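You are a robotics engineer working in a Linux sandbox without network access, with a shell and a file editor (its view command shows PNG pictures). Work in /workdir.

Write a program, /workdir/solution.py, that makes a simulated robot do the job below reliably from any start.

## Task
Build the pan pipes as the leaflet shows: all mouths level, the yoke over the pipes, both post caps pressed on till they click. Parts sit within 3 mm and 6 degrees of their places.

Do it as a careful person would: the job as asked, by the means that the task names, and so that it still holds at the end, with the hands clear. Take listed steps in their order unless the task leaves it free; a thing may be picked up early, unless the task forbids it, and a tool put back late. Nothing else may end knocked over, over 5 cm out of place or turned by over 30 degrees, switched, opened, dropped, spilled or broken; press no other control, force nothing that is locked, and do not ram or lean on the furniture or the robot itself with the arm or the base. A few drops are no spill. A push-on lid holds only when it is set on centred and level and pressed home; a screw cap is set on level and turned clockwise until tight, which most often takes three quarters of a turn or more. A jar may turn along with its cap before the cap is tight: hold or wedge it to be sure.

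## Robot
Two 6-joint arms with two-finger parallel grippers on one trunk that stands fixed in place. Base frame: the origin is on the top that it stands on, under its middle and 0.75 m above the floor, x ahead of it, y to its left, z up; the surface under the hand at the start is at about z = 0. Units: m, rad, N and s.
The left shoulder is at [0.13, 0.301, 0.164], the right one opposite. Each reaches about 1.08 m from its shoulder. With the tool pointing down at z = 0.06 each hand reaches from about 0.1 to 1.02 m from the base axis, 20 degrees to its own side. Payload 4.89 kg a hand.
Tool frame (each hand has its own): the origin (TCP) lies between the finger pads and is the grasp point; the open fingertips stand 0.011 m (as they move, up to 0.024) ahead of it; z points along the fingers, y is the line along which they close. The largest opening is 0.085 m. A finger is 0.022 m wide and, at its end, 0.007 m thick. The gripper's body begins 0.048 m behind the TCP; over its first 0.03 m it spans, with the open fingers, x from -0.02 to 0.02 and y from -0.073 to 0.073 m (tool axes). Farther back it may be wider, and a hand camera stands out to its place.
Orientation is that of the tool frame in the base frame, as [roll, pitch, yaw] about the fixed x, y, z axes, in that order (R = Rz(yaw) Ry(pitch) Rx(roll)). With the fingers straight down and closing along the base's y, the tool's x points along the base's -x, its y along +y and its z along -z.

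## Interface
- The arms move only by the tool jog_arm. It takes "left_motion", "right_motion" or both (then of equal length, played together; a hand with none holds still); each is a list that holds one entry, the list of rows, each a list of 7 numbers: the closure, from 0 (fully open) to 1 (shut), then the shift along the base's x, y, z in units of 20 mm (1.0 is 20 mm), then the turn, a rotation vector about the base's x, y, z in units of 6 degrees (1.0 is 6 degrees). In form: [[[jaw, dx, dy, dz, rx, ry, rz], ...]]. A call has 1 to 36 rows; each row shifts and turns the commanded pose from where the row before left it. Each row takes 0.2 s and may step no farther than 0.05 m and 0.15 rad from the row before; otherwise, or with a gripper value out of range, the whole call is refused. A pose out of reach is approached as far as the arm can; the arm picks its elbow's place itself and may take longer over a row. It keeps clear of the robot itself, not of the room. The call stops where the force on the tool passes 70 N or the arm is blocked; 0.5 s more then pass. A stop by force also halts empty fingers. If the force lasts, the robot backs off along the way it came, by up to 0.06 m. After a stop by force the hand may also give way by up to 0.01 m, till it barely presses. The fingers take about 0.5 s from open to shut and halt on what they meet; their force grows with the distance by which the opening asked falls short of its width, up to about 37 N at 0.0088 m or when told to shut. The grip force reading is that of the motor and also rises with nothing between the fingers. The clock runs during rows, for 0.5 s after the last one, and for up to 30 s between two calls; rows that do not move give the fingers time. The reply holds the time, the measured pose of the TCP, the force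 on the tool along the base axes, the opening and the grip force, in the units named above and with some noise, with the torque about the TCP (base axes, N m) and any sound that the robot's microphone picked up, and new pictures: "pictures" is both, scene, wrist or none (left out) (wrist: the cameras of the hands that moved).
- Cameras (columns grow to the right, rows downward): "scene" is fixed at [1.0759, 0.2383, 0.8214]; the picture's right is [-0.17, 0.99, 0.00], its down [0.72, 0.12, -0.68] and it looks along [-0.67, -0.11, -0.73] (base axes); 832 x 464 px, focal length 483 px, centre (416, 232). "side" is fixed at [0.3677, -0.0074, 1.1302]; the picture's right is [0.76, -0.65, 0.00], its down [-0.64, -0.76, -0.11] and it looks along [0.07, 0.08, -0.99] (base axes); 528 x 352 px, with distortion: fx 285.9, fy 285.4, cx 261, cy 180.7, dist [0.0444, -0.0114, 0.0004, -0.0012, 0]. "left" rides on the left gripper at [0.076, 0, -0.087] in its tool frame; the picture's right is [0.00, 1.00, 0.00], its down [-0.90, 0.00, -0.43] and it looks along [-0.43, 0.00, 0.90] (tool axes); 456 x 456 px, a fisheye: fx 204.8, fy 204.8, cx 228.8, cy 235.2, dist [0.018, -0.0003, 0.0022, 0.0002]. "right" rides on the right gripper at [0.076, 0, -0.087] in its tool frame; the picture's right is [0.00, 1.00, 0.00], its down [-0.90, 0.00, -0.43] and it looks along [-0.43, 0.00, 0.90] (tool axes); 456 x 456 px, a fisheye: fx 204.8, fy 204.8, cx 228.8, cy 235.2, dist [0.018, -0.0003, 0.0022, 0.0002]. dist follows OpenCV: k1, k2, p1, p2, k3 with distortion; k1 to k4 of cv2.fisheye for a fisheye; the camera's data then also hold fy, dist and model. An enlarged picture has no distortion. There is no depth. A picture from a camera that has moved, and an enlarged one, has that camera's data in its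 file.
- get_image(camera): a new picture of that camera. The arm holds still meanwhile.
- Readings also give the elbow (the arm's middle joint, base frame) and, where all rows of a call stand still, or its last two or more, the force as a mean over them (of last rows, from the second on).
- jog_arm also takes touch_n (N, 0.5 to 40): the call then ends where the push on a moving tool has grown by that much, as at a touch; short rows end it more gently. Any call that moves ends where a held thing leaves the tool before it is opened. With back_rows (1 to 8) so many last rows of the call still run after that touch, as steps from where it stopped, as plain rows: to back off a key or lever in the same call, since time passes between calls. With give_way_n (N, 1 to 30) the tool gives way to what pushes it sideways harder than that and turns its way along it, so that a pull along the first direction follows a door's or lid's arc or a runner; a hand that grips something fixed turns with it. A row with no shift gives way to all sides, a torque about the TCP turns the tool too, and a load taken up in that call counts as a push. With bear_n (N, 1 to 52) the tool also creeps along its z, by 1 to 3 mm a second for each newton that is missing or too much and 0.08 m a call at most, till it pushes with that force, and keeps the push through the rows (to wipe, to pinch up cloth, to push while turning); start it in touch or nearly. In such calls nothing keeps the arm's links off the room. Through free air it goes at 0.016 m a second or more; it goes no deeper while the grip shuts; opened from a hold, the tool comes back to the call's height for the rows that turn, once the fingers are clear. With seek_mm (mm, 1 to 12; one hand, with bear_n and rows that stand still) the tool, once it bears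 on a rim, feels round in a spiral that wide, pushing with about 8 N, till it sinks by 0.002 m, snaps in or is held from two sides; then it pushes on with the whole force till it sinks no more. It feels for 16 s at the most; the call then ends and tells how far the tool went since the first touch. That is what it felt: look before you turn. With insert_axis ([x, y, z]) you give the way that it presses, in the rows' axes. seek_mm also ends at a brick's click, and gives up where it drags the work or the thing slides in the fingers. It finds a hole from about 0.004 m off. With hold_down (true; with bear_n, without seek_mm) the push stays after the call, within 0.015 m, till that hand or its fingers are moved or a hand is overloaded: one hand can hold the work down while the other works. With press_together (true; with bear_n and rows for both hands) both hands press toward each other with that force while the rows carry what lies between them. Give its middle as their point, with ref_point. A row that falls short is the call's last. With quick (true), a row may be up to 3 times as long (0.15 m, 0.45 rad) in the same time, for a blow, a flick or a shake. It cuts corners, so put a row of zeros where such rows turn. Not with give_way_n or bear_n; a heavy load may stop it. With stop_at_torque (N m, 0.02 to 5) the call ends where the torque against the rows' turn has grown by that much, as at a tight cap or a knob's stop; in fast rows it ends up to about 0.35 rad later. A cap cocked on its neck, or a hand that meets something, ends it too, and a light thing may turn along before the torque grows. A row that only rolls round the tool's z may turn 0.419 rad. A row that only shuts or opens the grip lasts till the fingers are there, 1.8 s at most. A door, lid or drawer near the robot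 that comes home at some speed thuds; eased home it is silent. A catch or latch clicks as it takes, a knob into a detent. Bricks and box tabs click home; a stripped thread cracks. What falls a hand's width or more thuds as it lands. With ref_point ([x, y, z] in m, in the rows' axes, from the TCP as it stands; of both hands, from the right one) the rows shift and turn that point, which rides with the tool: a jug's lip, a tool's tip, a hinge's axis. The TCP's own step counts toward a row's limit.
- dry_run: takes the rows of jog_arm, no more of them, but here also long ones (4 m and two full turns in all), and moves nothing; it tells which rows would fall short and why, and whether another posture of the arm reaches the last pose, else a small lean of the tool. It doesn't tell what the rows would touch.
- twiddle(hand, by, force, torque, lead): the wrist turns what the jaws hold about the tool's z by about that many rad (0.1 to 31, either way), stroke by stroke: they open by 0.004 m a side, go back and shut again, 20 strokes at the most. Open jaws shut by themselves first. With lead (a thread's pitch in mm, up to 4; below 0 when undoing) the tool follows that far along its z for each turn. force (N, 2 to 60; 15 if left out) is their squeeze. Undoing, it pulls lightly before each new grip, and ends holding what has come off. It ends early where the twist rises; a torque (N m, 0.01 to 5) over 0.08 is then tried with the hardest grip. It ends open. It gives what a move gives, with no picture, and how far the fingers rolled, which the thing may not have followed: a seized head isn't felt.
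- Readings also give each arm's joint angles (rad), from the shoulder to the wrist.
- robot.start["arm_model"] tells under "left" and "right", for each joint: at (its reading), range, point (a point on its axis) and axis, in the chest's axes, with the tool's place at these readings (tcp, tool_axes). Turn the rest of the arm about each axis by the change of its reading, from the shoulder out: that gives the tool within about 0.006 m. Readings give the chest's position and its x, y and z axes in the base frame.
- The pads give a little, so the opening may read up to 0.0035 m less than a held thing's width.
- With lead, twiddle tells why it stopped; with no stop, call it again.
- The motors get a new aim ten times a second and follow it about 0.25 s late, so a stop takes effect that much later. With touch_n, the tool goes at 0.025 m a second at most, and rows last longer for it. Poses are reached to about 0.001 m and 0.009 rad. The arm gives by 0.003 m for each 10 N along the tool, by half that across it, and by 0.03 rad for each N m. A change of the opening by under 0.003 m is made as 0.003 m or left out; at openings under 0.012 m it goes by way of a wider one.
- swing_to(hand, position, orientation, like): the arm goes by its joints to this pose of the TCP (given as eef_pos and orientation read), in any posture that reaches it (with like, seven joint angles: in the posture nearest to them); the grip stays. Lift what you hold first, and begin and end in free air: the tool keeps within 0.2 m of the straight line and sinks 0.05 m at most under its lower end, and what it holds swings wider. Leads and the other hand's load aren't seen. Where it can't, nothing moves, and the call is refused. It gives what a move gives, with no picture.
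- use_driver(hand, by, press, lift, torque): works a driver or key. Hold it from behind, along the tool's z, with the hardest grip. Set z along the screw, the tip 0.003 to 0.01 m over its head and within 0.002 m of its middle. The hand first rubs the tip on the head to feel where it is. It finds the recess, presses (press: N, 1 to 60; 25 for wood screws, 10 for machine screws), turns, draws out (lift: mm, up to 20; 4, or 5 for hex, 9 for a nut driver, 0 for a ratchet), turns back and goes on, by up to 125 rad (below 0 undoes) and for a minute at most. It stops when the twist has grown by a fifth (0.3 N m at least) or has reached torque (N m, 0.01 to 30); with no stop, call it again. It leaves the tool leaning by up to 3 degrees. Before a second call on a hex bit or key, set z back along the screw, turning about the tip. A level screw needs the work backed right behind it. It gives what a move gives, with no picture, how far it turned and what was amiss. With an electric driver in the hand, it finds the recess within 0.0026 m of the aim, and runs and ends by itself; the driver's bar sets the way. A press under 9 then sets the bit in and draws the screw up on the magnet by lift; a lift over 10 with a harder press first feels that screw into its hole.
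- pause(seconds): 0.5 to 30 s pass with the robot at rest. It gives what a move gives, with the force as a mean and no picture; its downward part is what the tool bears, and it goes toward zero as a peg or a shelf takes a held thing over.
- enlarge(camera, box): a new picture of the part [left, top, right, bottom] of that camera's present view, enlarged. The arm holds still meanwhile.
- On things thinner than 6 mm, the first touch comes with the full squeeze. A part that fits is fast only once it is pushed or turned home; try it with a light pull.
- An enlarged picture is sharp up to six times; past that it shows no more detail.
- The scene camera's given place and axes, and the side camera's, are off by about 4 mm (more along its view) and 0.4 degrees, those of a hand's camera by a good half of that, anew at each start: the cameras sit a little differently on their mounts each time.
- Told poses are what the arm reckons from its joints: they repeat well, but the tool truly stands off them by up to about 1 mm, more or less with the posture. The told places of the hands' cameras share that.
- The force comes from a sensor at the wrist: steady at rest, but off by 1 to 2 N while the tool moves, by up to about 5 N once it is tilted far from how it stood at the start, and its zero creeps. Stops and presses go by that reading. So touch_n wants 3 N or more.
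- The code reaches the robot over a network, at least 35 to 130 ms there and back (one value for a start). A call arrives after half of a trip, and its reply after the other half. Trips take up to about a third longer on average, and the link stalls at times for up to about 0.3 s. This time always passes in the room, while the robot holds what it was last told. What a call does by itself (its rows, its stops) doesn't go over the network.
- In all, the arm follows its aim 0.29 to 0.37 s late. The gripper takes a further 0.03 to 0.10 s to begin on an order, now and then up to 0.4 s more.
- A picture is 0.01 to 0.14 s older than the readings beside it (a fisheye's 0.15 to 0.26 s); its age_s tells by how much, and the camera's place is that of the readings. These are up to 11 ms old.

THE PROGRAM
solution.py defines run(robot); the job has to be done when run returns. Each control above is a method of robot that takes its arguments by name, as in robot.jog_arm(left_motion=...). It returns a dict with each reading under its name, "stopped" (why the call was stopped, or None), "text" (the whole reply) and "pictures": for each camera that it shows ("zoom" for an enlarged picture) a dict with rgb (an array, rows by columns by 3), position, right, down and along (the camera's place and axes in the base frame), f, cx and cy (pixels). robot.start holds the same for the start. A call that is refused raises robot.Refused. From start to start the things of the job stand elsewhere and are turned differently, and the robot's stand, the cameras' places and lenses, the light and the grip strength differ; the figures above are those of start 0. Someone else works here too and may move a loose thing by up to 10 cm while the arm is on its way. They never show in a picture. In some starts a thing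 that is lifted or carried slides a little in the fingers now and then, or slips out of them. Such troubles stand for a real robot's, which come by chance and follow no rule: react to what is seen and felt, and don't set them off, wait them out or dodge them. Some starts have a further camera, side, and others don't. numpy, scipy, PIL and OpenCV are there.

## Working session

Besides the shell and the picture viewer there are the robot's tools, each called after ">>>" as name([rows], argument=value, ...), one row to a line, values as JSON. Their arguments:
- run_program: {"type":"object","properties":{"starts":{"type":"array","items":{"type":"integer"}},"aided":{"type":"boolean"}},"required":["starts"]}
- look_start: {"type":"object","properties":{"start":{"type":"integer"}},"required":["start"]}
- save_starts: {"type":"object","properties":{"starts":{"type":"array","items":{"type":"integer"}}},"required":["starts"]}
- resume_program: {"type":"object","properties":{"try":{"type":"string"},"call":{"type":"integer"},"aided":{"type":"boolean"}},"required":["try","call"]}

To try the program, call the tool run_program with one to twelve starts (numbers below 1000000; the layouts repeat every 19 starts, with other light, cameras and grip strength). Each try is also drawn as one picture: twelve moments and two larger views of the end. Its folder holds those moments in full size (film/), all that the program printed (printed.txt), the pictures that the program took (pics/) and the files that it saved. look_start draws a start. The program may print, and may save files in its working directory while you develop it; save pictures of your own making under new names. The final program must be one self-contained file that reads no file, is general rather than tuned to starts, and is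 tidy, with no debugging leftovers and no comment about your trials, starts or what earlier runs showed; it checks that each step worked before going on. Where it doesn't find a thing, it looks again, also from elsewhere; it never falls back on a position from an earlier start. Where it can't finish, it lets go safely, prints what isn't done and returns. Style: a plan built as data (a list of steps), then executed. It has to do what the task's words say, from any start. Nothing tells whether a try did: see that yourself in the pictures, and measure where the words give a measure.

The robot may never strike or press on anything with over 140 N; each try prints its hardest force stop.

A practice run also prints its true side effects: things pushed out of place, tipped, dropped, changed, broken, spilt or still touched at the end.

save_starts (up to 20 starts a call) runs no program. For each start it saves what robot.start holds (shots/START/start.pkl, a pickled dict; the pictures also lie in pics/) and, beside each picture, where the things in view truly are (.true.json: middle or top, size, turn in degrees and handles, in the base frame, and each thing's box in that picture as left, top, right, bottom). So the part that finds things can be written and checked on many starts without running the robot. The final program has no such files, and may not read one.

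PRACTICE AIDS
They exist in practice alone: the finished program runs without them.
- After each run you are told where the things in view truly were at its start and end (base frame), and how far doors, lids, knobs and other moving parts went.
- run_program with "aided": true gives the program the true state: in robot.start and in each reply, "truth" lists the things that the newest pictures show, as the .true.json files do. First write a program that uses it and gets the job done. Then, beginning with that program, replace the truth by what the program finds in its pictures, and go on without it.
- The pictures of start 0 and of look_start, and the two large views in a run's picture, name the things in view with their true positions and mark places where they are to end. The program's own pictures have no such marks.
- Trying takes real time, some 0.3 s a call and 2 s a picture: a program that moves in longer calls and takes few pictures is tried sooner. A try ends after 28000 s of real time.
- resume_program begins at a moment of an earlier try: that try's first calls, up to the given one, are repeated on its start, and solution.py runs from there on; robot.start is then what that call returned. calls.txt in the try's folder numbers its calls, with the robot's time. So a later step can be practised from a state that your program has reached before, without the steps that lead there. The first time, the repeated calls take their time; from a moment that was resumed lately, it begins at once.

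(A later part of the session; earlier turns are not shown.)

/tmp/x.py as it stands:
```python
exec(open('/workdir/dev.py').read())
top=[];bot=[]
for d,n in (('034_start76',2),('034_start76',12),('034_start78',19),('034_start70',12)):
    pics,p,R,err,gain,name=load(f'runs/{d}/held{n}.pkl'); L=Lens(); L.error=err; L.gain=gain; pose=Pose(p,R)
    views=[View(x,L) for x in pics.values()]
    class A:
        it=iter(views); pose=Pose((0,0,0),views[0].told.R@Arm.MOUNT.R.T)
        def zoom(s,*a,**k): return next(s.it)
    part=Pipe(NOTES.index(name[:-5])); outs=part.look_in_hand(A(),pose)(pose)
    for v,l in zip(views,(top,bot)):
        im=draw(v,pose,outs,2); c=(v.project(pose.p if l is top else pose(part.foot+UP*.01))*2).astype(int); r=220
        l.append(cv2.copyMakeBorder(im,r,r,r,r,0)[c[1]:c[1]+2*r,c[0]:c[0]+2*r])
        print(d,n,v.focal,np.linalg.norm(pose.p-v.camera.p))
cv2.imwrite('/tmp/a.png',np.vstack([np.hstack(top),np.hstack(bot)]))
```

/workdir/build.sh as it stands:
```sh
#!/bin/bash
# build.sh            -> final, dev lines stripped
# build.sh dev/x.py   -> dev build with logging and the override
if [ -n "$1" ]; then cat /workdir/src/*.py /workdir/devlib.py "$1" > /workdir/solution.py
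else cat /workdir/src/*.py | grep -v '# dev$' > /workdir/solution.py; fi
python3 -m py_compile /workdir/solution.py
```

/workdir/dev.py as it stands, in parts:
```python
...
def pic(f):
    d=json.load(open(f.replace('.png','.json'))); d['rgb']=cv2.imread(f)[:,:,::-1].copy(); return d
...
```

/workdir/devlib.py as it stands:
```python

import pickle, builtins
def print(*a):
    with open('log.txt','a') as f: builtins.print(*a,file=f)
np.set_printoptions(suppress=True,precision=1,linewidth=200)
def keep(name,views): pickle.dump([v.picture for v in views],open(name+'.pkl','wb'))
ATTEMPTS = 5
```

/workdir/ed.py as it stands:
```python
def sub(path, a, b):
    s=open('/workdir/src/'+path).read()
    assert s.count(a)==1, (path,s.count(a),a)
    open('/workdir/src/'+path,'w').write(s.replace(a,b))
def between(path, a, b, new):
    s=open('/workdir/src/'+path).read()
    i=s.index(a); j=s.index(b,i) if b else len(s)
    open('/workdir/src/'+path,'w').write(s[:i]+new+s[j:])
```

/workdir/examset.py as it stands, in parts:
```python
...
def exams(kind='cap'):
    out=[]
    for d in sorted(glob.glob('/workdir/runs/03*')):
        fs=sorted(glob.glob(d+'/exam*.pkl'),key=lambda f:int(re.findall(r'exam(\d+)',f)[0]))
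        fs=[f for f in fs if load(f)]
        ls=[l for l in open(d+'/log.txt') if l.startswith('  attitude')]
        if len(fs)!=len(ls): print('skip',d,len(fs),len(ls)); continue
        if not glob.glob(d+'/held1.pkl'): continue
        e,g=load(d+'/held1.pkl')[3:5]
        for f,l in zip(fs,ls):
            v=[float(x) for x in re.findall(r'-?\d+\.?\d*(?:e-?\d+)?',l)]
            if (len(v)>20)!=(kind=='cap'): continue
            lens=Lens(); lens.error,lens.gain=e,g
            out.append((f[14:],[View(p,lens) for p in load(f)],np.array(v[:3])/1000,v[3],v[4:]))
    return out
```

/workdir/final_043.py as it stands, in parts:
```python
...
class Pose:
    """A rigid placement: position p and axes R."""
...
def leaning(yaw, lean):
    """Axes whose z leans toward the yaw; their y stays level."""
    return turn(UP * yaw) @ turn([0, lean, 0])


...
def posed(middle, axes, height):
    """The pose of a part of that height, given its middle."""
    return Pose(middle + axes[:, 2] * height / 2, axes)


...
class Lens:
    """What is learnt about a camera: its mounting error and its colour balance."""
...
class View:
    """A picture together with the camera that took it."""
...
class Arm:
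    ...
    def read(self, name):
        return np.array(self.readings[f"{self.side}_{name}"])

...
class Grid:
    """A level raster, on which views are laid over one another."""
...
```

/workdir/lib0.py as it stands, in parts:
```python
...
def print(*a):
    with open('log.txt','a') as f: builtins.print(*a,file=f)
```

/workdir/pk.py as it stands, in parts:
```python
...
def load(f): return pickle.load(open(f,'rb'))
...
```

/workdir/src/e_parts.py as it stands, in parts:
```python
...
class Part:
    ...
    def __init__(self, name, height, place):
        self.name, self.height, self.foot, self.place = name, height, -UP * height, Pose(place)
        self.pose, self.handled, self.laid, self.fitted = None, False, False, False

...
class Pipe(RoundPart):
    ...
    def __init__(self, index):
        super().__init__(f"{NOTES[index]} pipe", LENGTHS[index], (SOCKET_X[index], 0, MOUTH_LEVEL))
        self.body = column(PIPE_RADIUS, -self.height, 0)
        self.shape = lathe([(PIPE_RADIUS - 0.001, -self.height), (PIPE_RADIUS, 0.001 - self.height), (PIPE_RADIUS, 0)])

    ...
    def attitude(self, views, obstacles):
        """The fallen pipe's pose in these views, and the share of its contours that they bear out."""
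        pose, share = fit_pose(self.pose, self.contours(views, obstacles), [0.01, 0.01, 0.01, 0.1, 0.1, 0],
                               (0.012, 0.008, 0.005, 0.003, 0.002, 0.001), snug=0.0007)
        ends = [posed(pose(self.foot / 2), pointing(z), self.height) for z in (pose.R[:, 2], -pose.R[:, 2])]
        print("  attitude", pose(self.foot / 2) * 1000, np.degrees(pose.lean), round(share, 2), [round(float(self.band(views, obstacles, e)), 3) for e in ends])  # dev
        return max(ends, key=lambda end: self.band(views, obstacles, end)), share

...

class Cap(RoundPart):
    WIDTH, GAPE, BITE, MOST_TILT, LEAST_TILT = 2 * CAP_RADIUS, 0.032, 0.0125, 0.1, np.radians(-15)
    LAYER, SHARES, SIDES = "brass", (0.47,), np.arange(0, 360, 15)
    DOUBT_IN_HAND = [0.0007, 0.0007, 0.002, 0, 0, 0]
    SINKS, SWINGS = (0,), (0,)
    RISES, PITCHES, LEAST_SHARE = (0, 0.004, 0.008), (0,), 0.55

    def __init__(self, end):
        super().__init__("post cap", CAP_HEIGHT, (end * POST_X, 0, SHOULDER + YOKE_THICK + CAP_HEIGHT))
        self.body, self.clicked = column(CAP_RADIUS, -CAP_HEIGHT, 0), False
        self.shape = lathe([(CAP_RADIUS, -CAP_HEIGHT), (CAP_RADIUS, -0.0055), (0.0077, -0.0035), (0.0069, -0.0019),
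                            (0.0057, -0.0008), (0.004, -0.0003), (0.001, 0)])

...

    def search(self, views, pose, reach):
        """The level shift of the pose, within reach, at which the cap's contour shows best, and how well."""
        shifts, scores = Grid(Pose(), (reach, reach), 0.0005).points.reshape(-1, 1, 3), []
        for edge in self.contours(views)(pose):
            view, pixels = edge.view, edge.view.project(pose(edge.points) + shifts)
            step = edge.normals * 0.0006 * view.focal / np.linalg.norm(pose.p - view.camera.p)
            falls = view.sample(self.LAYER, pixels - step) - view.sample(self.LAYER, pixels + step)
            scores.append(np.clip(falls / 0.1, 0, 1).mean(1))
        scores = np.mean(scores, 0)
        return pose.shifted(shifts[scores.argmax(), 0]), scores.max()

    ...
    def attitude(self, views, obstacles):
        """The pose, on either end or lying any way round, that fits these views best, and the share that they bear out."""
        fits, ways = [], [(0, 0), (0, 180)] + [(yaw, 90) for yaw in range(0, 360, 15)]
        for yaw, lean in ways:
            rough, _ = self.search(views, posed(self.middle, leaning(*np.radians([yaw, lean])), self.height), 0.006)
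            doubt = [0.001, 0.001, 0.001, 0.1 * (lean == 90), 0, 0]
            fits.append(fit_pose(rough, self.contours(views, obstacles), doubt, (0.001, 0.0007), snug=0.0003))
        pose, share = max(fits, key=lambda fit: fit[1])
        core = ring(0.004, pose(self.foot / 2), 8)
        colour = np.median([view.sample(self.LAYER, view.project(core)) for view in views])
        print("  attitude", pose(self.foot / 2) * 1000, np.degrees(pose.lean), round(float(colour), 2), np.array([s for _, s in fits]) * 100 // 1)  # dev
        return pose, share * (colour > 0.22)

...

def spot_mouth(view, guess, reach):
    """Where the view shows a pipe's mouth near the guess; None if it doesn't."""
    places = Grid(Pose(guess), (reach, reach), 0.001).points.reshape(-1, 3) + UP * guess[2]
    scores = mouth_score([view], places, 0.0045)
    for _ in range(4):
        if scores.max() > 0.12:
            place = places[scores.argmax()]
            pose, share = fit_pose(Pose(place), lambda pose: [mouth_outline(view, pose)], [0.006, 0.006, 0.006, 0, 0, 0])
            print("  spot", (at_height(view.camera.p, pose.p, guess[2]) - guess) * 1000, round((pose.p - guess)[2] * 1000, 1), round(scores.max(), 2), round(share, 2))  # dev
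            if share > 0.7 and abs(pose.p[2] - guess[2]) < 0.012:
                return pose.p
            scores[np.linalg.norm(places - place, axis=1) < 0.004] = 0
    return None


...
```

View /tmp/o.png

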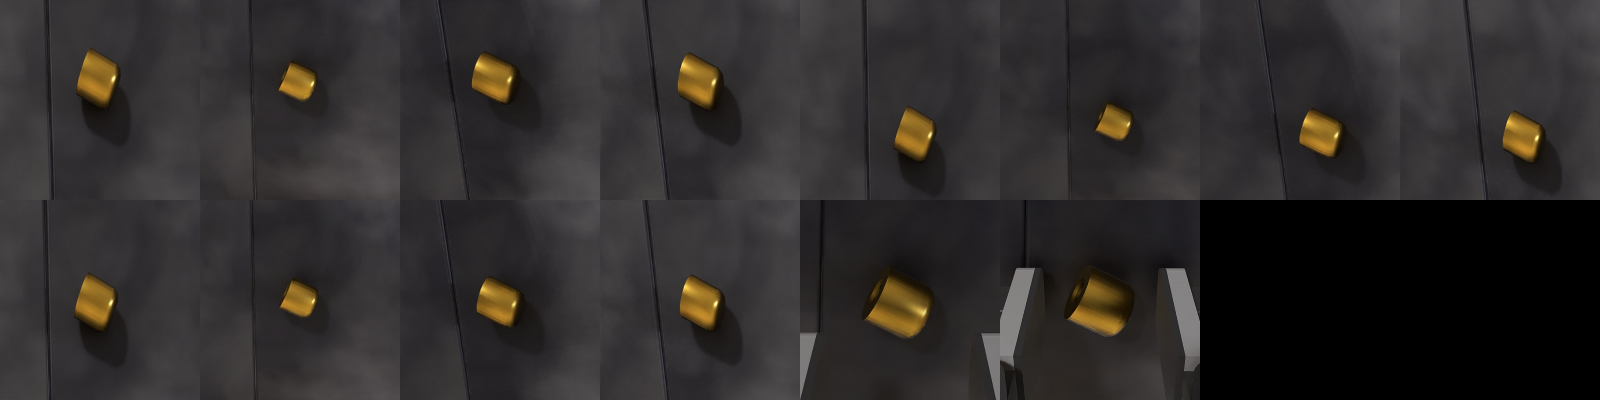

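```bash
cd /workdir && python3 - <<'E'
exec(open('/workdir/ed.py').read())
sub('e_parts.py','''        shifts, scores = Grid(Pose(), (reach, reach), 0.0005).points.reshape(-1, 1, 3), []
''','''        shifts, scores = Grid(Pose(), (reach, reach), cell).points.reshape(-1, 1, 3), []
''')
sub('e_parts.py','def search(self, views, pose, reach):','def search(self, views, pose, reach, cell=0.0005):')
sub('e_parts.py','''            rough, _ = self.search(views, posed(self.middle, leaning(*np.radians([yaw, lean])), self.height), 0.006)
''','''            rough = posed(self.middle, leaning(*np.radians([yaw, lean])), self.height)
            for reach, cell in ((0.018, 0.001), (0.002, 0.0005)):
                rough, _ = self.search(views, rough, reach, cell)
''')
E
sed -i "s#runs/03\*#runs/0[34]*#; s#fs=sorted(glob.glob(d+'/exam#if not glob.glob(d+'/log.txt'): continue\n        fs=sorted(glob.glob(d+'/exam#" examset.py
cat > /tmp/e1.py <<'E'
exec(open('/workdir/examset.py').read())
import io,contextlib,time
New=Cap
exec(open('/workdir/src_ctx9b/e_parts.py').read().split('class Cap(')[1].join(['class Old(','']).split('def spot_mouth')[0].replace('super().__init__','RoundPart.__init__').replace('__init__("post','__init__(self,"post'))
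with contextlib.redirect_stdout(io.StringIO()): E=exams()
d='/workdir/runs/043_start137'; L=Lens(); L.gain=np.array([1.11,1.12,1.06])
for ns,p in (((461,464,467,471),(.0975,-.246)),((538,541,544,548),(.0785,-.2545)),((626,629,632,637),(.091,-.2473))):
    E.append((f'137/{ns[0]}',[View(pic(f'{d}/pics/{n}_zoom.png'),L) for n in ns],np.array([*p,.0075]),90,None))
ob=cKDTree(np.array([[5.,5,5]])); same=0; T=0
for n,(f,views,mid,lean,_) in enumerate(E):
    if n%2!=int(sys.argv[1]): continue
    R=[]
    for C in (Old,New):
        c=C(1); c.pose=Pose([*mid[:2],min((.015,.024,.037),key=lambda z:abs(z-.0075-mid[2]))]); t=time.time()
        with contextlib.redirect_stdout(io.StringIO()): p,s=c.attitude(views,ob)
        R.append((p(c.foot/2)*1000,p.R[:,2],round(float(s),2))); T=max(T,time.time()-t)
    a,b=R
    if (a[2]<=.4 and b[2]<=.4) or (a[2]>.4 and b[2]>.4 and np.linalg.norm(a[0]-b[0])<1 and a[1]@b[1]>.95): same+=1
    else: print(f,a,b)
print('same',same,'time',T)
E
(python3 /tmp/e1.py 0 > /tmp/a.txt 2>&1 & python3 /tmp/e1.py 1 > /tmp/b.txt 2>&1; wait); cat /tmp/a.txt /tmp/b.txt | sed 's/array//g' | cut -c1-220
```

```text
same 49 time 5.403941631317139
137/538 (([  85.01, -247.82,    8.4 ]), ([-0.01, -1.  ,  0.  ]), 0.13) (([  90.22, -247.14,    6.86]), ([0.41, 0.91, 0.  ]), 0.63)
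same 47 time 4.711332559585571
```

```bash
cd /workdir && sed -e 's/^with contextlib.redirect_stdout(io.StringIO()): E=exams()/E=[]/' -e 's/    if n%2!=int(sys.argv\[1\]): continue//' -e 's/: same+=1/: print(f,a,b)/' /tmp/e1.py > /tmp/e2.py; python3 /tmp/e2.py | sed 's/array//g'| cut -c1-200; python3 - <<'E'
import glob,json,numpy as np
for f in sorted(glob.glob('/workdir/runs/043_start137/pics/*_zoom.json')):
    n=int(f.split('/')[-1][:3])
    if 455<n<480 : print(n,np.round(json.load(open(f))['position'],4),end='; ')
E
```

```text
137/461 (([  90.35, -247.08,    7.29]), ([0.41, 0.91, 0.  ]), 0.74) (([  90.19, -247.01,    7.23]), ([0.43, 0.9 , 0.  ]), 0.77)
137/538 (([  85.01, -247.82,    8.4 ]), ([-0.01, -1.  ,  0.  ]), 0.13) (([  90.22, -247.14,    6.86]), ([0.41, 0.91, 0.  ]), 0.63)
137/626 (([  90.21, -247.09,    6.83]), ([0.43, 0.91, 0.  ]), 0.72) (([  90.21, -247.09,    6.83]), ([0.43, 0.91, 0.  ]), 0.72)
same 0 time 4.604597091674805
458 [0.3608 0.2907 0.3178]; 461 [ 0.1973 -0.2463  0.346 ]; 464 [-0.002  -0.2457  0.3454]; 467 [ 0.0978 -0.146   0.3468]; 471 [ 0.1683 -0.1753  0.3464]; 474 [ 0.4705 -0.0058  0.346 ]; 477 [ 0.3711 -0.1057  0.3467]; 
```

```bash
cd /workdir && ./build.sh && diff final_043.py solution.py; rm -rf src_ctx9c; cp -r src src_ctx9c
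```

```text
1025c1025
<     def search(self, views, pose, reach):
---
>     def search(self, views, pose, reach, cell=0.0005):
1027c1027
<         shifts, scores = Grid(Pose(), (reach, reach), 0.0005).points.reshape(-1, 1, 3), []
---
>         shifts, scores = Grid(Pose(), (reach, reach), cell).points.reshape(-1, 1, 3), []
1046c1046,1048
<             rough, _ = self.search(views, posed(self.middle, leaning(*np.radians([yaw, lean])), self.height), 0.006)
---
>             rough = posed(self.middle, leaning(*np.radians([yaw, lean])), self.height)
>             for reach, cell in ((0.018, 0.001), (0.002, 0.0005)):
>                 rough, _ = self.search(views, rough, reach, cell)
```

>>> run_program(starts=[141,142,143,144,145,146,147,148,149,150])

```text
start 141: the program ran to its end; ended at 541 s after 307 calls; force stops 0; side effects: none; picture: runs/044_start141/film.png
truly, at the start (base frame, m): do pipe middle [0.405, 0.37, 0.096], turned -90.0 degrees; re pipe middle [0.305, -0.05, 0.087], turned -90.0 degrees; mi pipe middle [0.305, 0.44, 0.079], turned -90.0 degrees; fa pipe middle [0.405, -0.12, 0.075], turned -90.0 degrees; sol pipe middle [0.305, 0.37, 0.069], turned -90.0 degrees; la pipe middle [0.305, -0.19, 0.063], turned -90.0 degrees; si pipe middle [0.305, 0.51, 0.057], turned -90.0 degrees; high do pipe middle [0.405, -0.05, 0.055], turned -90.0 degrees; high re pipe middle [0.405, 0.44, 0.051], turned -90.0 degrees; pipe yoke middle [0.215, 0.16, 0.025], turned -90.0 degrees; post cap middle [0.47, 0.278, 0.017], turned 109.0 degrees; post cap middle [0.262, -0.005, 0.017], turned -126.0 degrees; bar lamp arm middle [0.475, 0.946, 0.322], turned to -0.0 degrees (shut 0.0, open 50.0); pan pipe frame middle [0.36, 0.16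, 0.09], turned -90.0 degrees; battery charger middle [0.578, 0.07, 0.014], turned -90.0 degrees; battery charger plug middle [0.745, 0.0, 0.075], turned -90.0 degrees
truly, at the end (base frame, m): do pipe middle [0.36, 0.242, 0.11], turned -90.0 degrees; re pipe middle [0.36, 0.222, 0.119], turned -79.0 degrees; mi pipe middle [0.36, 0.201, 0.127], turned -90.0 degrees; fa pipe middle [0.36, 0.18, 0.131], turned -90.0 degrees; sol pipe middle [0.361, 0.16, 0.137], turned -90.0 degrees; la pipe middle [0.36, 0.139, 0.143], turned -90.0 degrees; si pipe middle [0.36, 0.119, 0.148], turned -90.0 degrees; high do pipe middle [0.36, 0.098, 0.151], turned -90.0 degrees; high re pipe middle [0.36, 0.078, 0.155], turned -90.0 degrees; pipe yoke middle [0.36, 0.161, 0.159], turned -90.0 degrees; post cap middle [0.36, 0.266, 0.171], turned -19.0 degrees; post cap middle [0.36, 0.054, 0.171], turned -121.0 degrees; pan pipe frame middle [0.36, 0.16, 0.09], turned -90.0 degrees; rubber stamp middle [0.23, -1.0, 0.034], turned -90.0 degrees; pan pipe work board middle [0.325, 0.16, 0.016], turned -90.0 degrees; record card middle [0.23, -0.867, 0.001], turned -86.0 degrees
truly, parts that move: bar lamp arm turns from 0 (shut) to 50 (open) degrees: -0 at the start, -0 to -0 on the way, -0 at the end; card terminal nine key slides from 0 (shut) to 3 (open) mm: -0 at the start, -0 to -0 on the way, -0 at the end; card terminal confirm key slides from 0 (shut) to 3 (open) mm: -0 at the start, -0 to -0 on the way, -0 at the end; card terminal five key slides from 0 (shut) to 3 (open) mm: -0 at the start, -0 to -0 on the way, -0 at the end; electric pencil sharpener start key slides from 0 (shut) to 3 (open) mm: -0 at the start, -0 to -0 on the way, -0 at the end; electric pencil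 sharpener shavings drawer slides from 0 (shut) to 70 (open) mm: 0 at the start, 0 to 0 on the way, 0 at the end; label printer battery cover turns from 0 (shut) to 115 (open) degrees: 0 at the start, 0 to 0 on the way, 0 at the end; label printer letter q key slides from 0 (shut) to 3 (open) mm: -0 at the start, -0 to -0 on the way, -0 at the end
The pan pipes are built.

start 142: the program ran to its end; ended at 681 s after 379 calls; force stops 0; side effects: none; picture: runs/044_start142/film.png
truly, at the start (base frame, m): do pipe middle [0.405, 0.52, 0.096], turned -90.0 degrees; re pipe middle [0.305, 0.1, 0.087], turned -90.0 degrees; mi pipe middle [0.305, 0.59, 0.079], turned -90.0 degrees; fa pipe middle [0.405, 0.03, 0.075], turned -90.0 degrees; sol pipe middle [0.305, 0.52, 0.069], turned -90.0 degrees; la pipe middle [0.305, -0.04, 0.063], turned -90.0 degrees; si pipe middle [0.305, 0.66, 0.057], turned -90.0 degrees; high do pipe middle [0.405, 0.1, 0.055], turned -90.0 degrees; high re pipe middle [0.405, 0.59, 0.051], turned -90.0 degrees; pipe yoke middle [0.215, 0.31, 0.025], turned -90.0 degrees; post cap middle [0.471, 0.341, 0.017], turned 36.0 degrees; post cap middle [0.491, 0.246, 0.017], turned -164.0 degrees; headphones middle [0.122, 0.945, 0.02], turned 100.0 degrees; bar lamp arm middle [0.475, 1.096, 0.322], turned to -0.0 degrees (shut 0.0, open 50.0); bar lamp middle [0.475, 0.995, 0.142], turned 0.0 degrees; battery charger middle [0.578, 0.22, 0.014], turned -90.0 degrees
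truly, at the end (base frame, m): do pipe middle [0.36, 0.392, 0.11], turned -90.0 degrees; re pipe middle [0.36, 0.372, 0.119], turned -90.0 degrees; mi pipe middle [0.36, 0.351, 0.127], turned -90.0 degrees; fa pipe middle [0.36, 0.331, 0.131], turned -90.0 degrees; sol pipe middle [0.36, 0.31, 0.137], turned -90.0 degrees; la pipe middle [0.36, 0.29, 0.143], turned -91.0 degrees; si pipe middle [0.36, 0.269, 0.148], turned -90.0 degrees; high do pipe middle [0.36, 0.248, 0.151], turned -91.0 degrees; high re pipe middle [0.36, 0.228, 0.155], turned -90.0 degrees; pipe yoke middle [0.36, 0.309, 0.159], turned -90.0 degrees; post cap middle [0.36, 0.416, 0.171], turned -15.0 degrees; post cap middle [0.36, 0.204, 0.171], turned -74.0 degrees; pan pipe frame middle [0.36, 0.31, 0.09], turned -90.0 degrees; rubber stamp middle [0.23, -0.85, 0.034], turned -90.0 degrees; pan pipe work board middle [0.325, 0.31, 0.016], turned -90.0 degrees; battery charger middle [0.578, 0.22, 0.014], turned -90.0 degrees
truly, parts that move: bar lamp arm turns from 0 (shut) to 50 (open) degrees: -0 at the start, -0 to -0 on the way, -0 at the end; bar lamp switch turns from 0 (shut) to 24 (open) degrees: -0 at the start, -0 to -0 on the way, -0 at the end; electric pencil sharpener start key slides from 0 (shut) to 3 (open) mm: -0 at the start, -0 to -0 on the way, -0 at the end; electric pencil sharpener shavings drawer slides from 0 (shut) to 70 (open) mm: 0 at the start, 0 to 0 on the way, 0 at the end; label printer battery cover turns from 0 (shut) to 115 (open) degrees: 0 at the start, 0 to 0 on the way, 0 at the end; label printer letter q key slides from 0 (shut) to 3 (open) mm: -0 at the start, -0 to -0 on the way, -0 at the end; label printer letter w key slides from 0 (shut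) to 3 (open) mm: -0 at the start, -0 to -0 on the way, -0 at the end; label printer letter a key slides from 0 (shut) to 3 (open) mm: -0 at the start, -0 to -0 on the way, -0 at the end
Trying to put on the first cap: the post cap is not where it was.
The pan pipes are built.

start 143: the program ran to its end; ended at 607 s after 339 calls; force stops 0; side effects: none; picture: runs/044_start143/film.png
truly, at the start (base frame, m): do pipe middle [0.405, 0.37, 0.096], turned -90.0 degrees; re pipe middle [0.305, -0.05, 0.087], turned -90.0 degrees; mi pipe middle [0.305, 0.44, 0.079], turned -90.0 degrees; fa pipe middle [0.405, -0.12, 0.075], turned -90.0 degrees; sol pipe middle [0.305, 0.37, 0.069], turned -90.0 degrees; la pipe middle [0.305, -0.19, 0.063], turned -90.0 degrees; si pipe middle [0.305, 0.51, 0.057], turned -90.0 degrees; high do pipe middle [0.405, -0.05, 0.055], turned -90.0 degrees; high re pipe middle [0.405, 0.44, 0.051], turned -90.0 degrees; pipe yoke middle [0.215, 0.16, 0.025], turned -90.0 degrees; post cap middle [0.146, 0.188, 0.008], turned 139.0 degrees; post cap middle [0.287, 0.201, 0.017], turned -126.0 degrees; battery charger plug middle [0.745, 0.0, 0.075], turned -90.0 degrees; battery charger middle [0.578, 0.07, 0.014], turned -90.0 degrees; battery charger cord middle [0.695, 0.034, 0.011]; electric pencil sharpener start key middle [0.555, 0.312, 0.112], slid to -0.0 (shut 0.0, open 0.003)
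truly, at the end (base frame, m): do pipe middle [0.36, 0.242, 0.11], turned -90.0 degrees; re pipe middle [0.36, 0.221, 0.119], turned -90.0 degrees; mi pipe middle [0.36, 0.201, 0.127], turned -90.0 degrees; fa pipe middle [0.36, 0.18, 0.131], turned -90.0 degrees; sol pipe middle [0.36, 0.16, 0.137], turned -90.0 degrees; la pipe middle [0.361, 0.139, 0.143], turned -101.0 degrees; si pipe middle [0.361, 0.119, 0.148], turned -90.0 degrees; high do pipe middle [0.36, 0.098, 0.151], turned -106.0 degrees; high re pipe middle [0.36, 0.078, 0.155], turned -90.0 degrees; pipe yoke middle [0.36, 0.16, 0.159], turned -90.0 degrees; post cap middle [0.36, 0.054, 0.171], turned 143.0 degrees; post cap middle [0.36, 0.266, 0.171], turned -88.0 degrees; pan pipe frame middle [0.36, 0.16, 0.09], turned -90.0 degrees; rubber stamp middle [0.23, -1.0, 0.034], turned -90.0 degrees; pan pipe work board middle [0.325, 0.16, 0.016], turned -90.0 degrees; record card middle [0.23, -0.867, 0.001], turned -86.0 degrees
truly, parts that move: electric pencil sharpener start key slides from 0 (shut) to 3 (open) mm: -0 at the start, -0 to -0 on the way, -0 at the end; electric pencil sharpener shavings drawer slides from 0 (shut) to 70 (open) mm: 0 at the start, 0 to 0 on the way, 0 at the end; label printer battery cover turns from 0 (shut) to 115 (open) degrees: 0 at the start, 0 to 0 on the way, 0 at the end; label printer letter q key slides from 0 (shut) to 3 (open) mm: -0 at the start, -0 to -0 on the way, -0 at the end; label printer letter w key slides from 0 (shut) to 3 (open) mm: -0 at the start, -0 to -0 on the way, -0 at the end; label printer letter a key slides from 0 (shut) to 3 (open) mm: -0 at the start, -0 to -0 on the way, -0 at the end; label printer letter z key slides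 from 0 (shut) to 3 (open) mm: -0 at the start, -0 to -0 on the way, -0 at the end
The pan pipes are built.

start 144: the program ran to its end; ended at 530 s after 310 calls; force stops 0; side effects: none; picture: runs/044_start144/film.png
truly, at the start (base frame, m): do pipe middle [0.405, 0.32, 0.096], turned -90.0 degrees; re pipe middle [0.305, -0.1, 0.087], turned -90.0 degrees; mi pipe middle [0.305, 0.39, 0.079], turned -90.0 degrees; fa pipe middle [0.405, -0.17, 0.075], turned -90.0 degrees; sol pipe middle [0.305, 0.32, 0.069], turned -90.0 degrees; la pipe middle [0.305, -0.24, 0.063], turned -90.0 degrees; si pipe middle [0.305, 0.46, 0.057], turned -90.0 degrees; high do pipe middle [0.405, -0.1, 0.055], turned -90.0 degrees; high re pipe middle [0.405, 0.39, 0.051], turned -90.0 degrees; pipe yoke middle [0.215, 0.11, 0.025], turned -90.0 degrees; post cap middle [0.439, 0.34, 0.017], turned -115.0 degrees; post cap middle [0.168, 0.099, 0.017], turned 178.0 degrees; pan pipe frame middle [0.36, 0.11, 0.09], turned -90.0 degrees; pan pipe work board middle [0.325, 0.11, 0.016], turned -90.0 degrees; electric pencil sharpener start key middle [0.555, 0.262, 0.112], slid to -0.0 (shut 0.0, open 0.003); battery charger middle [0.578, 0.02, 0.014], turned -90.0 degrees
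truly, at the end (base frame, m): do pipe middle [0.361, 0.191, 0.11], turned -90.0 degrees; re pipe middle [0.36, 0.171, 0.119], turned -90.0 degrees; mi pipe middle [0.36, 0.151, 0.127], turned -90.0 degrees; fa pipe middle [0.36, 0.13, 0.131], turned -90.0 degrees; sol pipe middle [0.361, 0.109, 0.137], turned -90.0 degrees; la pipe middle [0.361, 0.089, 0.143], turned -90.0 degrees; si pipe middle [0.361, 0.069, 0.148], turned -90.0 degrees; high do pipe middle [0.36, 0.048, 0.151], turned -90.0 degrees; high re pipe middle [0.361, 0.028, 0.155], turned -90.0 degrees; pipe yoke middle [0.361, 0.11, 0.159], turned -90.0 degrees; post cap middle [0.36, 0.216, 0.171], turned 155.0 degrees; post cap middle [0.36, 0.004, 0.171], turned -100.0 degrees; pan pipe frame middle [0.36, 0.11, 0.09], turned -90.0 degrees; record card middle [0.23, -0.917, 0.001], turned -86.0 degrees; card terminal six key middle [0.259, -0.784, 0.028], slid to -0.0 (shut 0.0, open 0.003); card terminal three key middle [0.28, -0.784, 0.028], slid to -0.0 (shut 0.0, open 0.003)
truly, parts that move: electric pencil sharpener start key slides from 0 (shut) to 3 (open) mm: -0 at the start, -0 to -0 on the way, -0 at the end; electric pencil sharpener shavings drawer slides from 0 (shut) to 70 (open) mm: 0 at the start, 0 to 0 on the way, 0 at the end; label printer battery cover turns from 0 (shut) to 115 (open) degrees: 0 at the start, 0 to 0 on the way, 0 at the end; label printer letter q key slides from 0 (shut) to 3 (open) mm: -0 at the start, -0 to -0 on the way, -0 at the end; label printer letter w key slides from 0 (shut) to 3 (open) mm: -0 at the start, -0 to -0 on the way, -0 at the end; label printer letter a key slides from 0 (shut) to 3 (open) mm: -0 at the start, -0 to -0 on the way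, -0 at the end; card terminal six key slides from 0 (shut) to 3 (open) mm: -0 at the start, -0 to -0 on the way, -0 at the end; card terminal three key slides from 0 (shut) to 3 (open) mm: -0 at the start, -0 to -0 on the way, -0 at the end
The pan pipes are built.

start 145: the program ran to its end; ended at 749 s after 472 calls; force stops 0; side effects: none; picture: runs/044_start145/film.png
truly, at the start (base frame, m): do pipe middle [0.405, 0.52, 0.096], turned -90.0 degrees; re pipe middle [0.305, 0.1, 0.087], turned -90.0 degrees; mi pipe middle [0.305, 0.59, 0.079], turned -90.0 degrees; fa pipe middle [0.405, 0.03, 0.075], turned -90.0 degrees; sol pipe middle [0.305, 0.52, 0.069], turned -90.0 degrees; la pipe middle [0.305, -0.04, 0.063], turned -90.0 degrees; si pipe middle [0.305, 0.66, 0.057], turned -90.0 degrees; high do pipe middle [0.405, 0.1, 0.055], turned -90.0 degrees; high re pipe middle [0.405, 0.59, 0.051], turned -90.0 degrees; pipe yoke middle [0.215, 0.31, 0.025], turned -90.0 degrees; post cap middle [0.147, 0.316, 0.008], turned -9.0 degrees; post cap middle [0.379, 0.149, 0.017], turned -76.0 degrees; headphones middle [0.122, 0.945, 0.02], turned 100.0 degrees; wireless charging pad middle [0.58, -0.02, 0.006], turned -90.0 degrees; bar lamp arm middle [0.475, 1.096, 0.322], turned to -0.0 degrees (shut 0.0, open 50.0); label printer battery cover middle [0.351, -0.155, 0.032], turned to 0.0 degrees (shut 0.0, open 115.0)
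truly, at the end (base frame, m): do pipe middle [0.36, 0.392, 0.11], turned -90.0 degrees; re pipe middle [0.36, 0.371, 0.119], turned -90.0 degrees; mi pipe middle [0.36, 0.351, 0.127], turned -102.0 degrees; fa pipe middle [0.36, 0.33, 0.131], turned -90.0 degrees; sol pipe middle [0.36, 0.31, 0.137], turned -90.0 degrees; la pipe middle [0.36, 0.289, 0.143], turned -90.0 degrees; si pipe middle [0.36, 0.269, 0.148], turned -90.0 degrees; high do pipe middle [0.36, 0.248, 0.151], turned -90.0 degrees; high re pipe middle [0.36, 0.228, 0.155], turned -90.0 degrees; pipe yoke middle [0.36, 0.311, 0.159], turned -90.0 degrees; post cap middle [0.36, 0.204, 0.171], turned -20.0 degrees; post cap middle [0.36, 0.416, 0.171], turned -67.0 degrees; pan pipe frame middle [0.36, 0.31, 0.09], turned -90.0 degrees; rubber stamp middle [0.23, -0.85, 0.034], turned -90.0 degrees; pan pipe work board middle [0.325, 0.31, 0.016], turned -90.0 degrees; battery charger middle [0.578, 0.22, 0.014], turned -90.0 degrees
truly, parts that move: bar lamp arm turns from 0 (shut) to 50 (open) degrees: -0 at the start, -0 to -0 on the way, -0 at the end; label printer battery cover turns from 0 (shut) to 115 (open) degrees: 0 at the start, 0 to 0 on the way, 0 at the end; bar lamp switch turns from 0 (shut) to 24 (open) degrees: -0 at the start, -0 to -0 on the way, -0 at the end; electric pencil sharpener start key slides from 0 (shut) to 3 (open) mm: -0 at the start, -0 to -0 on the way, -0 at the end; electric pencil sharpener shavings drawer slides from 0 (shut) to 70 (open) mm: 0 at the start, 0 to 0 on the way, 0 at the end; label printer letter q key slides from 0 (shut) to 3 (open) mm: -0 at the start, -0 to -0 on the way, -0 at the end; label printer letter w key slides from 0 (shut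) to 3 (open) mm: -0 at the start, -0 to -0 on the way, -0 at the end; label printer letter a key slides from 0 (shut) to 3 (open) mm: -0 at the start, -0 to -0 on the way, -0 at the end
Trying to put on the first cap: the post cap is not where it was.
The pan pipes are built.

start 146: the program ran to its end; ended at 749 s after 421 calls; force stops 0; side effects: none; picture: runs/044_start146/film.png
truly, at the start (base frame, m): do pipe middle [0.405, 0.37, 0.096], turned -90.0 degrees; re pipe middle [0.305, -0.05, 0.087], turned -90.0 degrees; mi pipe middle [0.305, 0.44, 0.079], turned -90.0 degrees; fa pipe middle [0.405, -0.12, 0.075], turned -90.0 degrees; sol pipe middle [0.305, 0.37, 0.069], turned -90.0 degrees; la pipe middle [0.305, -0.19, 0.063], turned -90.0 degrees; si pipe middle [0.305, 0.51, 0.057], turned -90.0 degrees; high do pipe middle [0.405, -0.05, 0.055], turned -90.0 degrees; high re pipe middle [0.405, 0.44, 0.051], turned -90.0 degrees; pipe yoke middle [0.215, 0.16, 0.025], turned -90.0 degrees; post cap middle [0.184, 0.433, 0.017], turned -4.0 degrees; post cap middle [0.429, 0.19, 0.017], turned -79.0 degrees; bar lamp arm middle [0.475, 0.946, 0.322], turned to -0.0 degrees (shut 0.0, open 50.0); headphones middle [0.122, 0.795, 0.02], turned 100.0 degrees; bar lamp middle [0.475, 0.845, 0.142], turned 0.0 degrees; bar lamp switch middle [0.44, 0.845, 0.023], turned to -0.0 degrees (shut 0.0, open 24.0)
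truly, at the end (base frame, m): do pipe middle [0.36, 0.242, 0.11], turned -90.0 degrees; re pipe middle [0.36, 0.222, 0.119], turned -99.0 degrees; mi pipe middle [0.36, 0.201, 0.127], turned -78.0 degrees; fa pipe middle [0.36, 0.18, 0.131], turned -90.0 degrees; sol pipe middle [0.36, 0.16, 0.137], turned -90.0 degrees; la pipe middle [0.36, 0.139, 0.143], turned -90.0 degrees; si pipe middle [0.36, 0.119, 0.148], turned -75.0 degrees; high do pipe middle [0.36, 0.099, 0.151], turned -106.0 degrees; high re pipe middle [0.36, 0.078, 0.155], turned -90.0 degrees; pipe yoke middle [0.361, 0.16, 0.159], turned -90.0 degrees; post cap middle [0.36, 0.266, 0.171], turned -8.0 degrees; post cap middle [0.36, 0.054, 0.171], turned -73.0 degrees; pan pipe frame middle [0.36, 0.16, 0.09], turned -90.0 degrees; rubber stamp middle [0.23, -1.0, 0.034], turned -90.0 degrees; pan pipe work board middle [0.325, 0.16, 0.016], turned -90.0 degrees; record card middle [0.23, -0.867, 0.001], turned -86.0 degrees
truly, parts that move: bar lamp arm turns from 0 (shut) to 50 (open) degrees: -0 at the start, -0 to -0 on the way, -0 at the end; bar lamp switch turns from 0 (shut) to 24 (open) degrees: -0 at the start, -0 to -0 on the way, -0 at the end; electric pencil sharpener start key slides from 0 (shut) to 3 (open) mm: -0 at the start, -0 to -0 on the way, -0 at the end; electric pencil sharpener shavings drawer slides from 0 (shut) to 70 (open) mm: 0 at the start, 0 to 0 on the way, 0 at the end; battery charger front bay spring slides from 0 (shut) to 3 (open) mm: -0 at the start, -0 to -0 on the way, -0 at the end; label printer battery cover turns from 0 (shut) to 115 (open) degrees: 0 at the start, 0 to 0 on the way, 0 at the end; label printer letter q key slides from 0 (shut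) to 3 (open) mm: -0 at the start, -0 to -0 on the way, -0 at the end; label printer letter w key slides from 0 (shut) to 3 (open) mm: -0 at the start, -0 to -0 on the way, -0 at the end
Trying to set in the re pipe: the part slipped out of the fingers.
The pan pipes are built.

start 147: the program ran to its end; ended at 976 s after 620 calls; force stops 0; side effects: none; picture: runs/044_start147/film.png
truly, at the start (base frame, m): do pipe middle [0.405, 0.37, 0.096], turned -90.0 degrees; re pipe middle [0.305, -0.05, 0.087], turned -90.0 degrees; mi pipe middle [0.305, 0.44, 0.079], turned -90.0 degrees; fa pipe middle [0.405, -0.12, 0.075], turned -90.0 degrees; sol pipe middle [0.305, 0.37, 0.069], turned -90.0 degrees; la pipe middle [0.305, -0.19, 0.063], turned -90.0 degrees; si pipe middle [0.305, 0.51, 0.057], turned -90.0 degrees; high do pipe middle [0.405, -0.05, 0.055], turned -90.0 degrees; high re pipe middle [0.405, 0.44, 0.051], turned -90.0 degrees; pipe yoke middle [0.215, 0.16, 0.025], turned -90.0 degrees; post cap middle [0.331, 0.556, 0.017], turned 78.0 degrees; post cap middle [0.22, -0.221, 0.017], turned -52.0 degrees; bar lamp arm middle [0.475, 0.946, 0.322], turned to -0.0 degrees (shut 0.0, open 50.0); bar lamp middle [0.475, 0.845, 0.142], turned 0.0 degrees; pan pipe frame middle [0.36, 0.16, 0.09], turned -90.0 degrees; headphones middle [0.122, 0.795, 0.02], turned 100.0 degrees
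truly, at the end (base frame, m): do pipe middle [0.36, 0.242, 0.11], turned -90.0 degrees; re pipe middle [0.36, 0.222, 0.119], turned -90.0 degrees; mi pipe middle [0.36, 0.201, 0.127], turned -90.0 degrees; fa pipe middle [0.36, 0.18, 0.131], turned -90.0 degrees; sol pipe middle [0.36, 0.16, 0.137], turned -90.0 degrees; la pipe middle [0.36, 0.139, 0.143], turned -77.0 degrees; si pipe middle [0.361, 0.119, 0.148], turned -90.0 degrees; high do pipe middle [0.36, 0.098, 0.151], turned -90.0 degrees; high re pipe middle [0.36, 0.078, 0.155], turned -90.0 degrees; pipe yoke middle [0.361, 0.16, 0.159], turned -90.0 degrees; post cap middle [0.36, 0.266, 0.171], turned 77.0 degrees; post cap middle [0.219, -0.253, 0.008], turned 24.0 degrees; label printer battery cover middle [0.351, -0.305, 0.032], turned to 0.0 degrees (shut 0.0, open 115.0); rubber stamp middle [0.23, -1.0, 0.034], turned -90.0 degrees; label printer letter q key middle [0.285, -0.282, 0.026], slid to -0.0 (shut 0.0, open 0.003); label printer letter w key middle [0.285, -0.299, 0.026], slid to -0.0 (shut 0.0, open 0.003)
truly, parts that move: bar lamp arm turns from 0 (shut) to 50 (open) degrees: -0 at the start, -0 to -0 on the way, -0 at the end; electric pencil sharpener start key slides from 0 (shut) to 3 (open) mm: -0 at the start, -0 to -0 on the way, -0 at the end; card terminal six key slides from 0 (shut) to 3 (open) mm: -0 at the start, -0 to -0 on the way, -0 at the end; electric pencil sharpener shavings drawer slides from 0 (shut) to 70 (open) mm: 0 at the start, 0 to 0 on the way, 0 at the end; label printer battery cover turns from 0 (shut) to 115 (open) degrees: 0 at the start, 0 to 0 on the way, 0 at the end; label printer letter q key slides from 0 (shut) to 3 (open) mm: -0 at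 the start, -0 to -0 on the way, -0 at the end; label printer letter w key slides from 0 (shut) to 3 (open) mm: -0 at the start, -0 to -0 on the way, -0 at the end; label printer letter a key slides from 0 (shut) to 3 (open) mm: -0 at the start, -0 to -0 on the way, -0 at the end
Trying to put on the second cap: the part slipped out of the fingers.
Trying to put on the second cap: something lies in the way beside the post cap.
Trying to put on the second cap: the post cap is out of reach.
Trying to put on the second cap: the post cap is out of reach.
Trying to put on the second cap: the post cap is out of reach.
Trying to put on the second cap: the post cap is out of reach.
Trying to put on the second cap: the post cap is out of reach.
Trying to put on the second cap: the post cap is out of reach.
Not done: put on the second cap; press the second cap till it clicks; lift the hand clear

start 148: the program ran to its end; ended at 604 s after 339 calls; force stops 0; side effects: none; picture: runs/044_start148/film.png
truly, at the start (base frame, m): do pipe middle [0.405, 0.52, 0.096], turned -90.0 degrees; re pipe middle [0.305, 0.1, 0.087], turned -90.0 degrees; mi pipe middle [0.305, 0.59, 0.079], turned -90.0 degrees; fa pipe middle [0.405, 0.03, 0.075], turned -90.0 degrees; sol pipe middle [0.305, 0.52, 0.069], turned -90.0 degrees; la pipe middle [0.305, -0.04, 0.063], turned -90.0 degrees; si pipe middle [0.305, 0.66, 0.057], turned -90.0 degrees; high do pipe middle [0.405, 0.1, 0.055], turned -90.0 degrees; high re pipe middle [0.405, 0.59, 0.051], turned -90.0 degrees; pipe yoke middle [0.215, 0.31, 0.025], turned -90.0 degrees; post cap middle [0.46, 0.366, 0.017], turned 125.0 degrees; post cap middle [0.425, -0.027, 0.017], turned -144.0 degrees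; electric pencil sharpener start key middle [0.555, 0.462, 0.112], slid to -0.0 (shut 0.0, open 0.003); electric pencil sharpener middle [0.59, 0.45, 0.055], turned -90.0 degrees; wireless charging pad middle [0.58, -0.02, 0.006], turned -90.0 degrees; pan pipe frame middle [0.36, 0.31, 0.09], turned -90.0 degrees
truly, at the end (base frame, m): do pipe middle [0.36, 0.39, 0.11], turned -90.0 degrees; re pipe middle [0.36, 0.37, 0.119], turned -90.0 degrees; mi pipe middle [0.36, 0.35, 0.127], turned -73.0 degrees; fa pipe middle [0.36, 0.329, 0.131], turned -90.0 degrees; sol pipe middle [0.36, 0.308, 0.137], turned -90.0 degrees; la pipe middle [0.361, 0.288, 0.143], turned -90.0 degrees; si pipe middle [0.361, 0.268, 0.148], turned -90.0 degrees; high do pipe middle [0.361, 0.247, 0.151], turned -90.0 degrees; high re pipe middle [0.361, 0.227, 0.155], turned -90.0 degrees; pipe yoke middle [0.36, 0.308, 0.159], turned -90.0 degrees; post cap middle [0.36, 0.415, 0.171], turned 77.0 degrees; post cap middle [0.36, 0.203, 0.171], turned -144.0 degrees; pan pipe frame middle [0.36, 0.309, 0.09], turned -90.0 degrees; rubber stamp middle [0.23, -0.85, 0.034], turned -90.0 degrees; pan pipe work board middle [0.325, 0.31, 0.016], turned -90.0 degrees; battery charger middle [0.578, 0.22, 0.014], turned -90.0 degrees
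truly, parts that move: electric pencil sharpener start key slides from 0 (shut) to 3 (open) mm: -0 at the start, -0 to -0 on the way, -0 at the end; electric pencil sharpener shavings drawer slides from 0 (shut) to 70 (open) mm: 0 at the start, 0 to 0 on the way, 0 at the end; label printer battery cover turns from 0 (shut) to 115 (open) degrees: 0 at the start, 0 to 0 on the way, 0 at the end; label printer letter q key slides from 0 (shut) to 3 (open) mm: -0 at the start, -0 to -0 on the way, -0 at the end; label printer letter w key slides from 0 (shut) to 3 (open) mm: -0 at the start, -0 to -0 on the way, -0 at the end; label printer letter a key slides from 0 (shut) to 3 (open) mm: -0 at the start, -0 to -0 on the way, -0 at the end; label printer letter z key slides from 0 (shut) to 3 (open) mm: -0 at the start, -0 to -0 on the way, -0 at the end
The pan pipes are built.

start 149: the program ran to its end; ended at 605 s after 327 calls; force stops 0; side effects: none; picture: runs/044_start149/film.png
truly, at the start (base frame, m): do pipe middle [0.405, 0.37, 0.096], turned -90.0 degrees; re pipe middle [0.305, -0.05, 0.087], turned -90.0 degrees; mi pipe middle [0.305, 0.44, 0.079], turned -90.0 degrees; fa pipe middle [0.405, -0.12, 0.075], turned -90.0 degrees; sol pipe middle [0.305, 0.37, 0.069], turned -90.0 degrees; la pipe middle [0.305, -0.19, 0.063], turned -90.0 degrees; si pipe middle [0.305, 0.51, 0.057], turned -90.0 degrees; high do pipe middle [0.405, -0.05, 0.055], turned -90.0 degrees; high re pipe middle [0.405, 0.44, 0.051], turned -90.0 degrees; pipe yoke middle [0.215, 0.16, 0.025], turned -90.0 degrees; post cap middle [0.435, 0.164, 0.017], turned 51.0 degrees; post cap middle [0.249, -0.012, 0.017], turned 6.0 degrees; bar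 lamp arm middle [0.475, 0.946, 0.322], turned to -0.0 degrees (shut 0.0, open 50.0); bar lamp middle [0.475, 0.845, 0.142], turned 0.0 degrees; pan pipe frame middle [0.36, 0.16, 0.09], turned -90.0 degrees; bar lamp switch middle [0.44, 0.845, 0.023], turned to -0.0 degrees (shut 0.0, open 24.0)
truly, at the end (base frame, m): do pipe middle [0.36, 0.241, 0.11], turned -90.0 degrees; re pipe middle [0.36, 0.221, 0.119], turned -90.0 degrees; mi pipe middle [0.36, 0.201, 0.127], turned -90.0 degrees; fa pipe middle [0.361, 0.181, 0.131], turned -90.0 degrees; sol pipe middle [0.36, 0.16, 0.137], turned -90.0 degrees; la pipe middle [0.361, 0.139, 0.143], turned -90.0 degrees; si pipe middle [0.36, 0.119, 0.148], turned -90.0 degrees; high do pipe middle [0.361, 0.098, 0.151], turned -90.0 degrees; high re pipe middle [0.361, 0.078, 0.155], turned -90.0 degrees; pipe yoke middle [0.36, 0.16, 0.159], turned -90.0 degrees; post cap middle [0.36, 0.054, 0.171], turned 101.0 degrees; post cap middle [0.36, 0.266, 0.171], turned 7.0 degrees; pan pipe frame middle [0.36, 0.16, 0.09], turned -90.0 degrees; rubber stamp middle [0.23, -1.0, 0.034], turned -90.0 degrees; pan pipe work board middle [0.325, 0.16, 0.016], turned -90.0 degrees; record card middle [0.23, -0.867, 0.001], turned -86.0 degrees
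truly, parts that move: bar lamp arm turns from 0 (shut) to 50 (open) degrees: -0 at the start, -0 to -0 on the way, -0 at the end; bar lamp switch turns from 0 (shut) to 24 (open) degrees: -0 at the start, -0 to -0 on the way, -0 at the end; card terminal six key slides from 0 (shut) to 3 (open) mm: -0 at the start, -0 to -0 on the way, -0 at the end; electric pencil sharpener start key slides from 0 (shut) to 3 (open) mm: -0 at the start, -0 to -0 on the way, -0 at the end; card terminal three key slides from 0 (shut) to 3 (open) mm: -0 at the start, -0 to -0 on the way, -0 at the end; electric pencil sharpener shavings drawer slides from 0 (shut) to 70 (open) mm: 0 at the start, 0 to 0 on the way, 0 at the end; label printer battery cover turns from 0 (shut) to 115 (open) degrees: 0 at the start, 0 to 0 on the way, 0 at the end; label printer letter q key slides from 0 (shut) to 3 (open) mm: -0 at the start, -0 to -0 on the way, -0 at the end
The pan pipes are built.

start 150: the program ran to its end; ended at 716 s after 398 calls; force stops 0; side effects: none; picture: runs/044_start150/film.png
truly, at the start (base frame, m): do pipe middle [0.405, 0.52, 0.096], turned -90.0 degrees; re pipe middle [0.305, 0.1, 0.087], turned -90.0 degrees; mi pipe middle [0.305, 0.59, 0.079], turned -90.0 degrees; fa pipe middle [0.405, 0.03, 0.075], turned -90.0 degrees; sol pipe middle [0.305, 0.52, 0.069], turned -90.0 degrees; la pipe middle [0.305, -0.04, 0.063], turned -90.0 degrees; si pipe middle [0.305, 0.66, 0.057], turned -90.0 degrees; high do pipe middle [0.405, 0.1, 0.055], turned -90.0 degrees; high re pipe middle [0.405, 0.59, 0.051], turned -90.0 degrees; pipe yoke middle [0.215, 0.31, 0.025], turned -90.0 degrees; post cap middle [0.321, 0.488, 0.017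], turned 165.0 degrees; post cap middle [0.48, -0.034, 0.017], turned -133.0 degrees; headphones middle [0.122, 0.945, 0.02], turned 100.0 degrees; bar lamp arm middle [0.475, 1.096, 0.322], turned to -0.0 degrees (shut 0.0, open 50.0); label printer battery cover middle [0.351, -0.155, 0.032], turned to 0.0 degrees (shut 0.0, open 115.0); label printer letter q key middle [0.285, -0.132, 0.026], slid to -0.0 (shut 0.0, open 0.003)
truly, at the end (base frame, m): do pipe middle [0.36, 0.392, 0.11], turned -90.0 degrees; re pipe middle [0.361, 0.371, 0.119], turned -90.0 degrees; mi pipe middle [0.361, 0.351, 0.127], turned -90.0 degrees; fa pipe middle [0.36, 0.33, 0.131], turned -90.0 degrees; sol pipe middle [0.361, 0.31, 0.137], turned -90.0 degrees; la pipe middle [0.361, 0.29, 0.143], turned -90.0 degrees; si pipe middle [0.361, 0.269, 0.148], turned -90.0 degrees; high do pipe middle [0.361, 0.249, 0.151], turned -90.0 degrees; high re pipe middle [0.361, 0.228, 0.155], turned -90.0 degrees; pipe yoke middle [0.36, 0.31, 0.159], turned -90.0 degrees; post cap middle [0.36, 0.416, 0.171], turned 144.0 degrees; post cap middle [0.36, 0.204, 0.171], turned -58.0 degrees; pan pipe frame middle [0.36, 0.31, 0.09], turned -90.0 degrees; rubber stamp middle [0.23, -0.85, 0.034], turned -90.0 degrees; pan pipe work board middle [0.325, 0.31, 0.016], turned -90.0 degrees; battery charger middle [0.578, 0.22, 0.014], turned -90.0 degrees
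truly, parts that move: bar lamp arm turns from 0 (shut) to 50 (open) degrees: -0 at the start, -0 to -0 on the way, -0 at the end; label printer battery cover turns from 0 (shut) to 115 (open) degrees: 0 at the start, 0 to 0 on the way, 0 at the end; label printer letter q key slides from 0 (shut) to 3 (open) mm: -0 at the start, -0 to -0 on the way, -0 at the end; electric pencil sharpener start key slides from 0 (shut) to 3 (open) mm: -0 at the start, -0 to -0 on the way, -0 at the end; electric pencil sharpener shavings drawer slides from 0 (shut) to 70 (open) mm: 0 at the start, 0 to 0 on the way, 0 at the end; label printer letter w key slides from 0 (shut) to 3 (open) mm: -0 at the start, -0 to -0 on the way, -0 at the end; label printer letter a key slides from 0 (shut) to 3 (open) mm: -0 at the start, -0 to -0 on the way, -0 at the end; label printer letter z key slides from 0 (shut) to 3 (open) mm: -0 at the start, -0 to -0 on the way, -0 at the end
Trying to put on the first cap: the post cap is not where it was.
The pan pipes are built.
```

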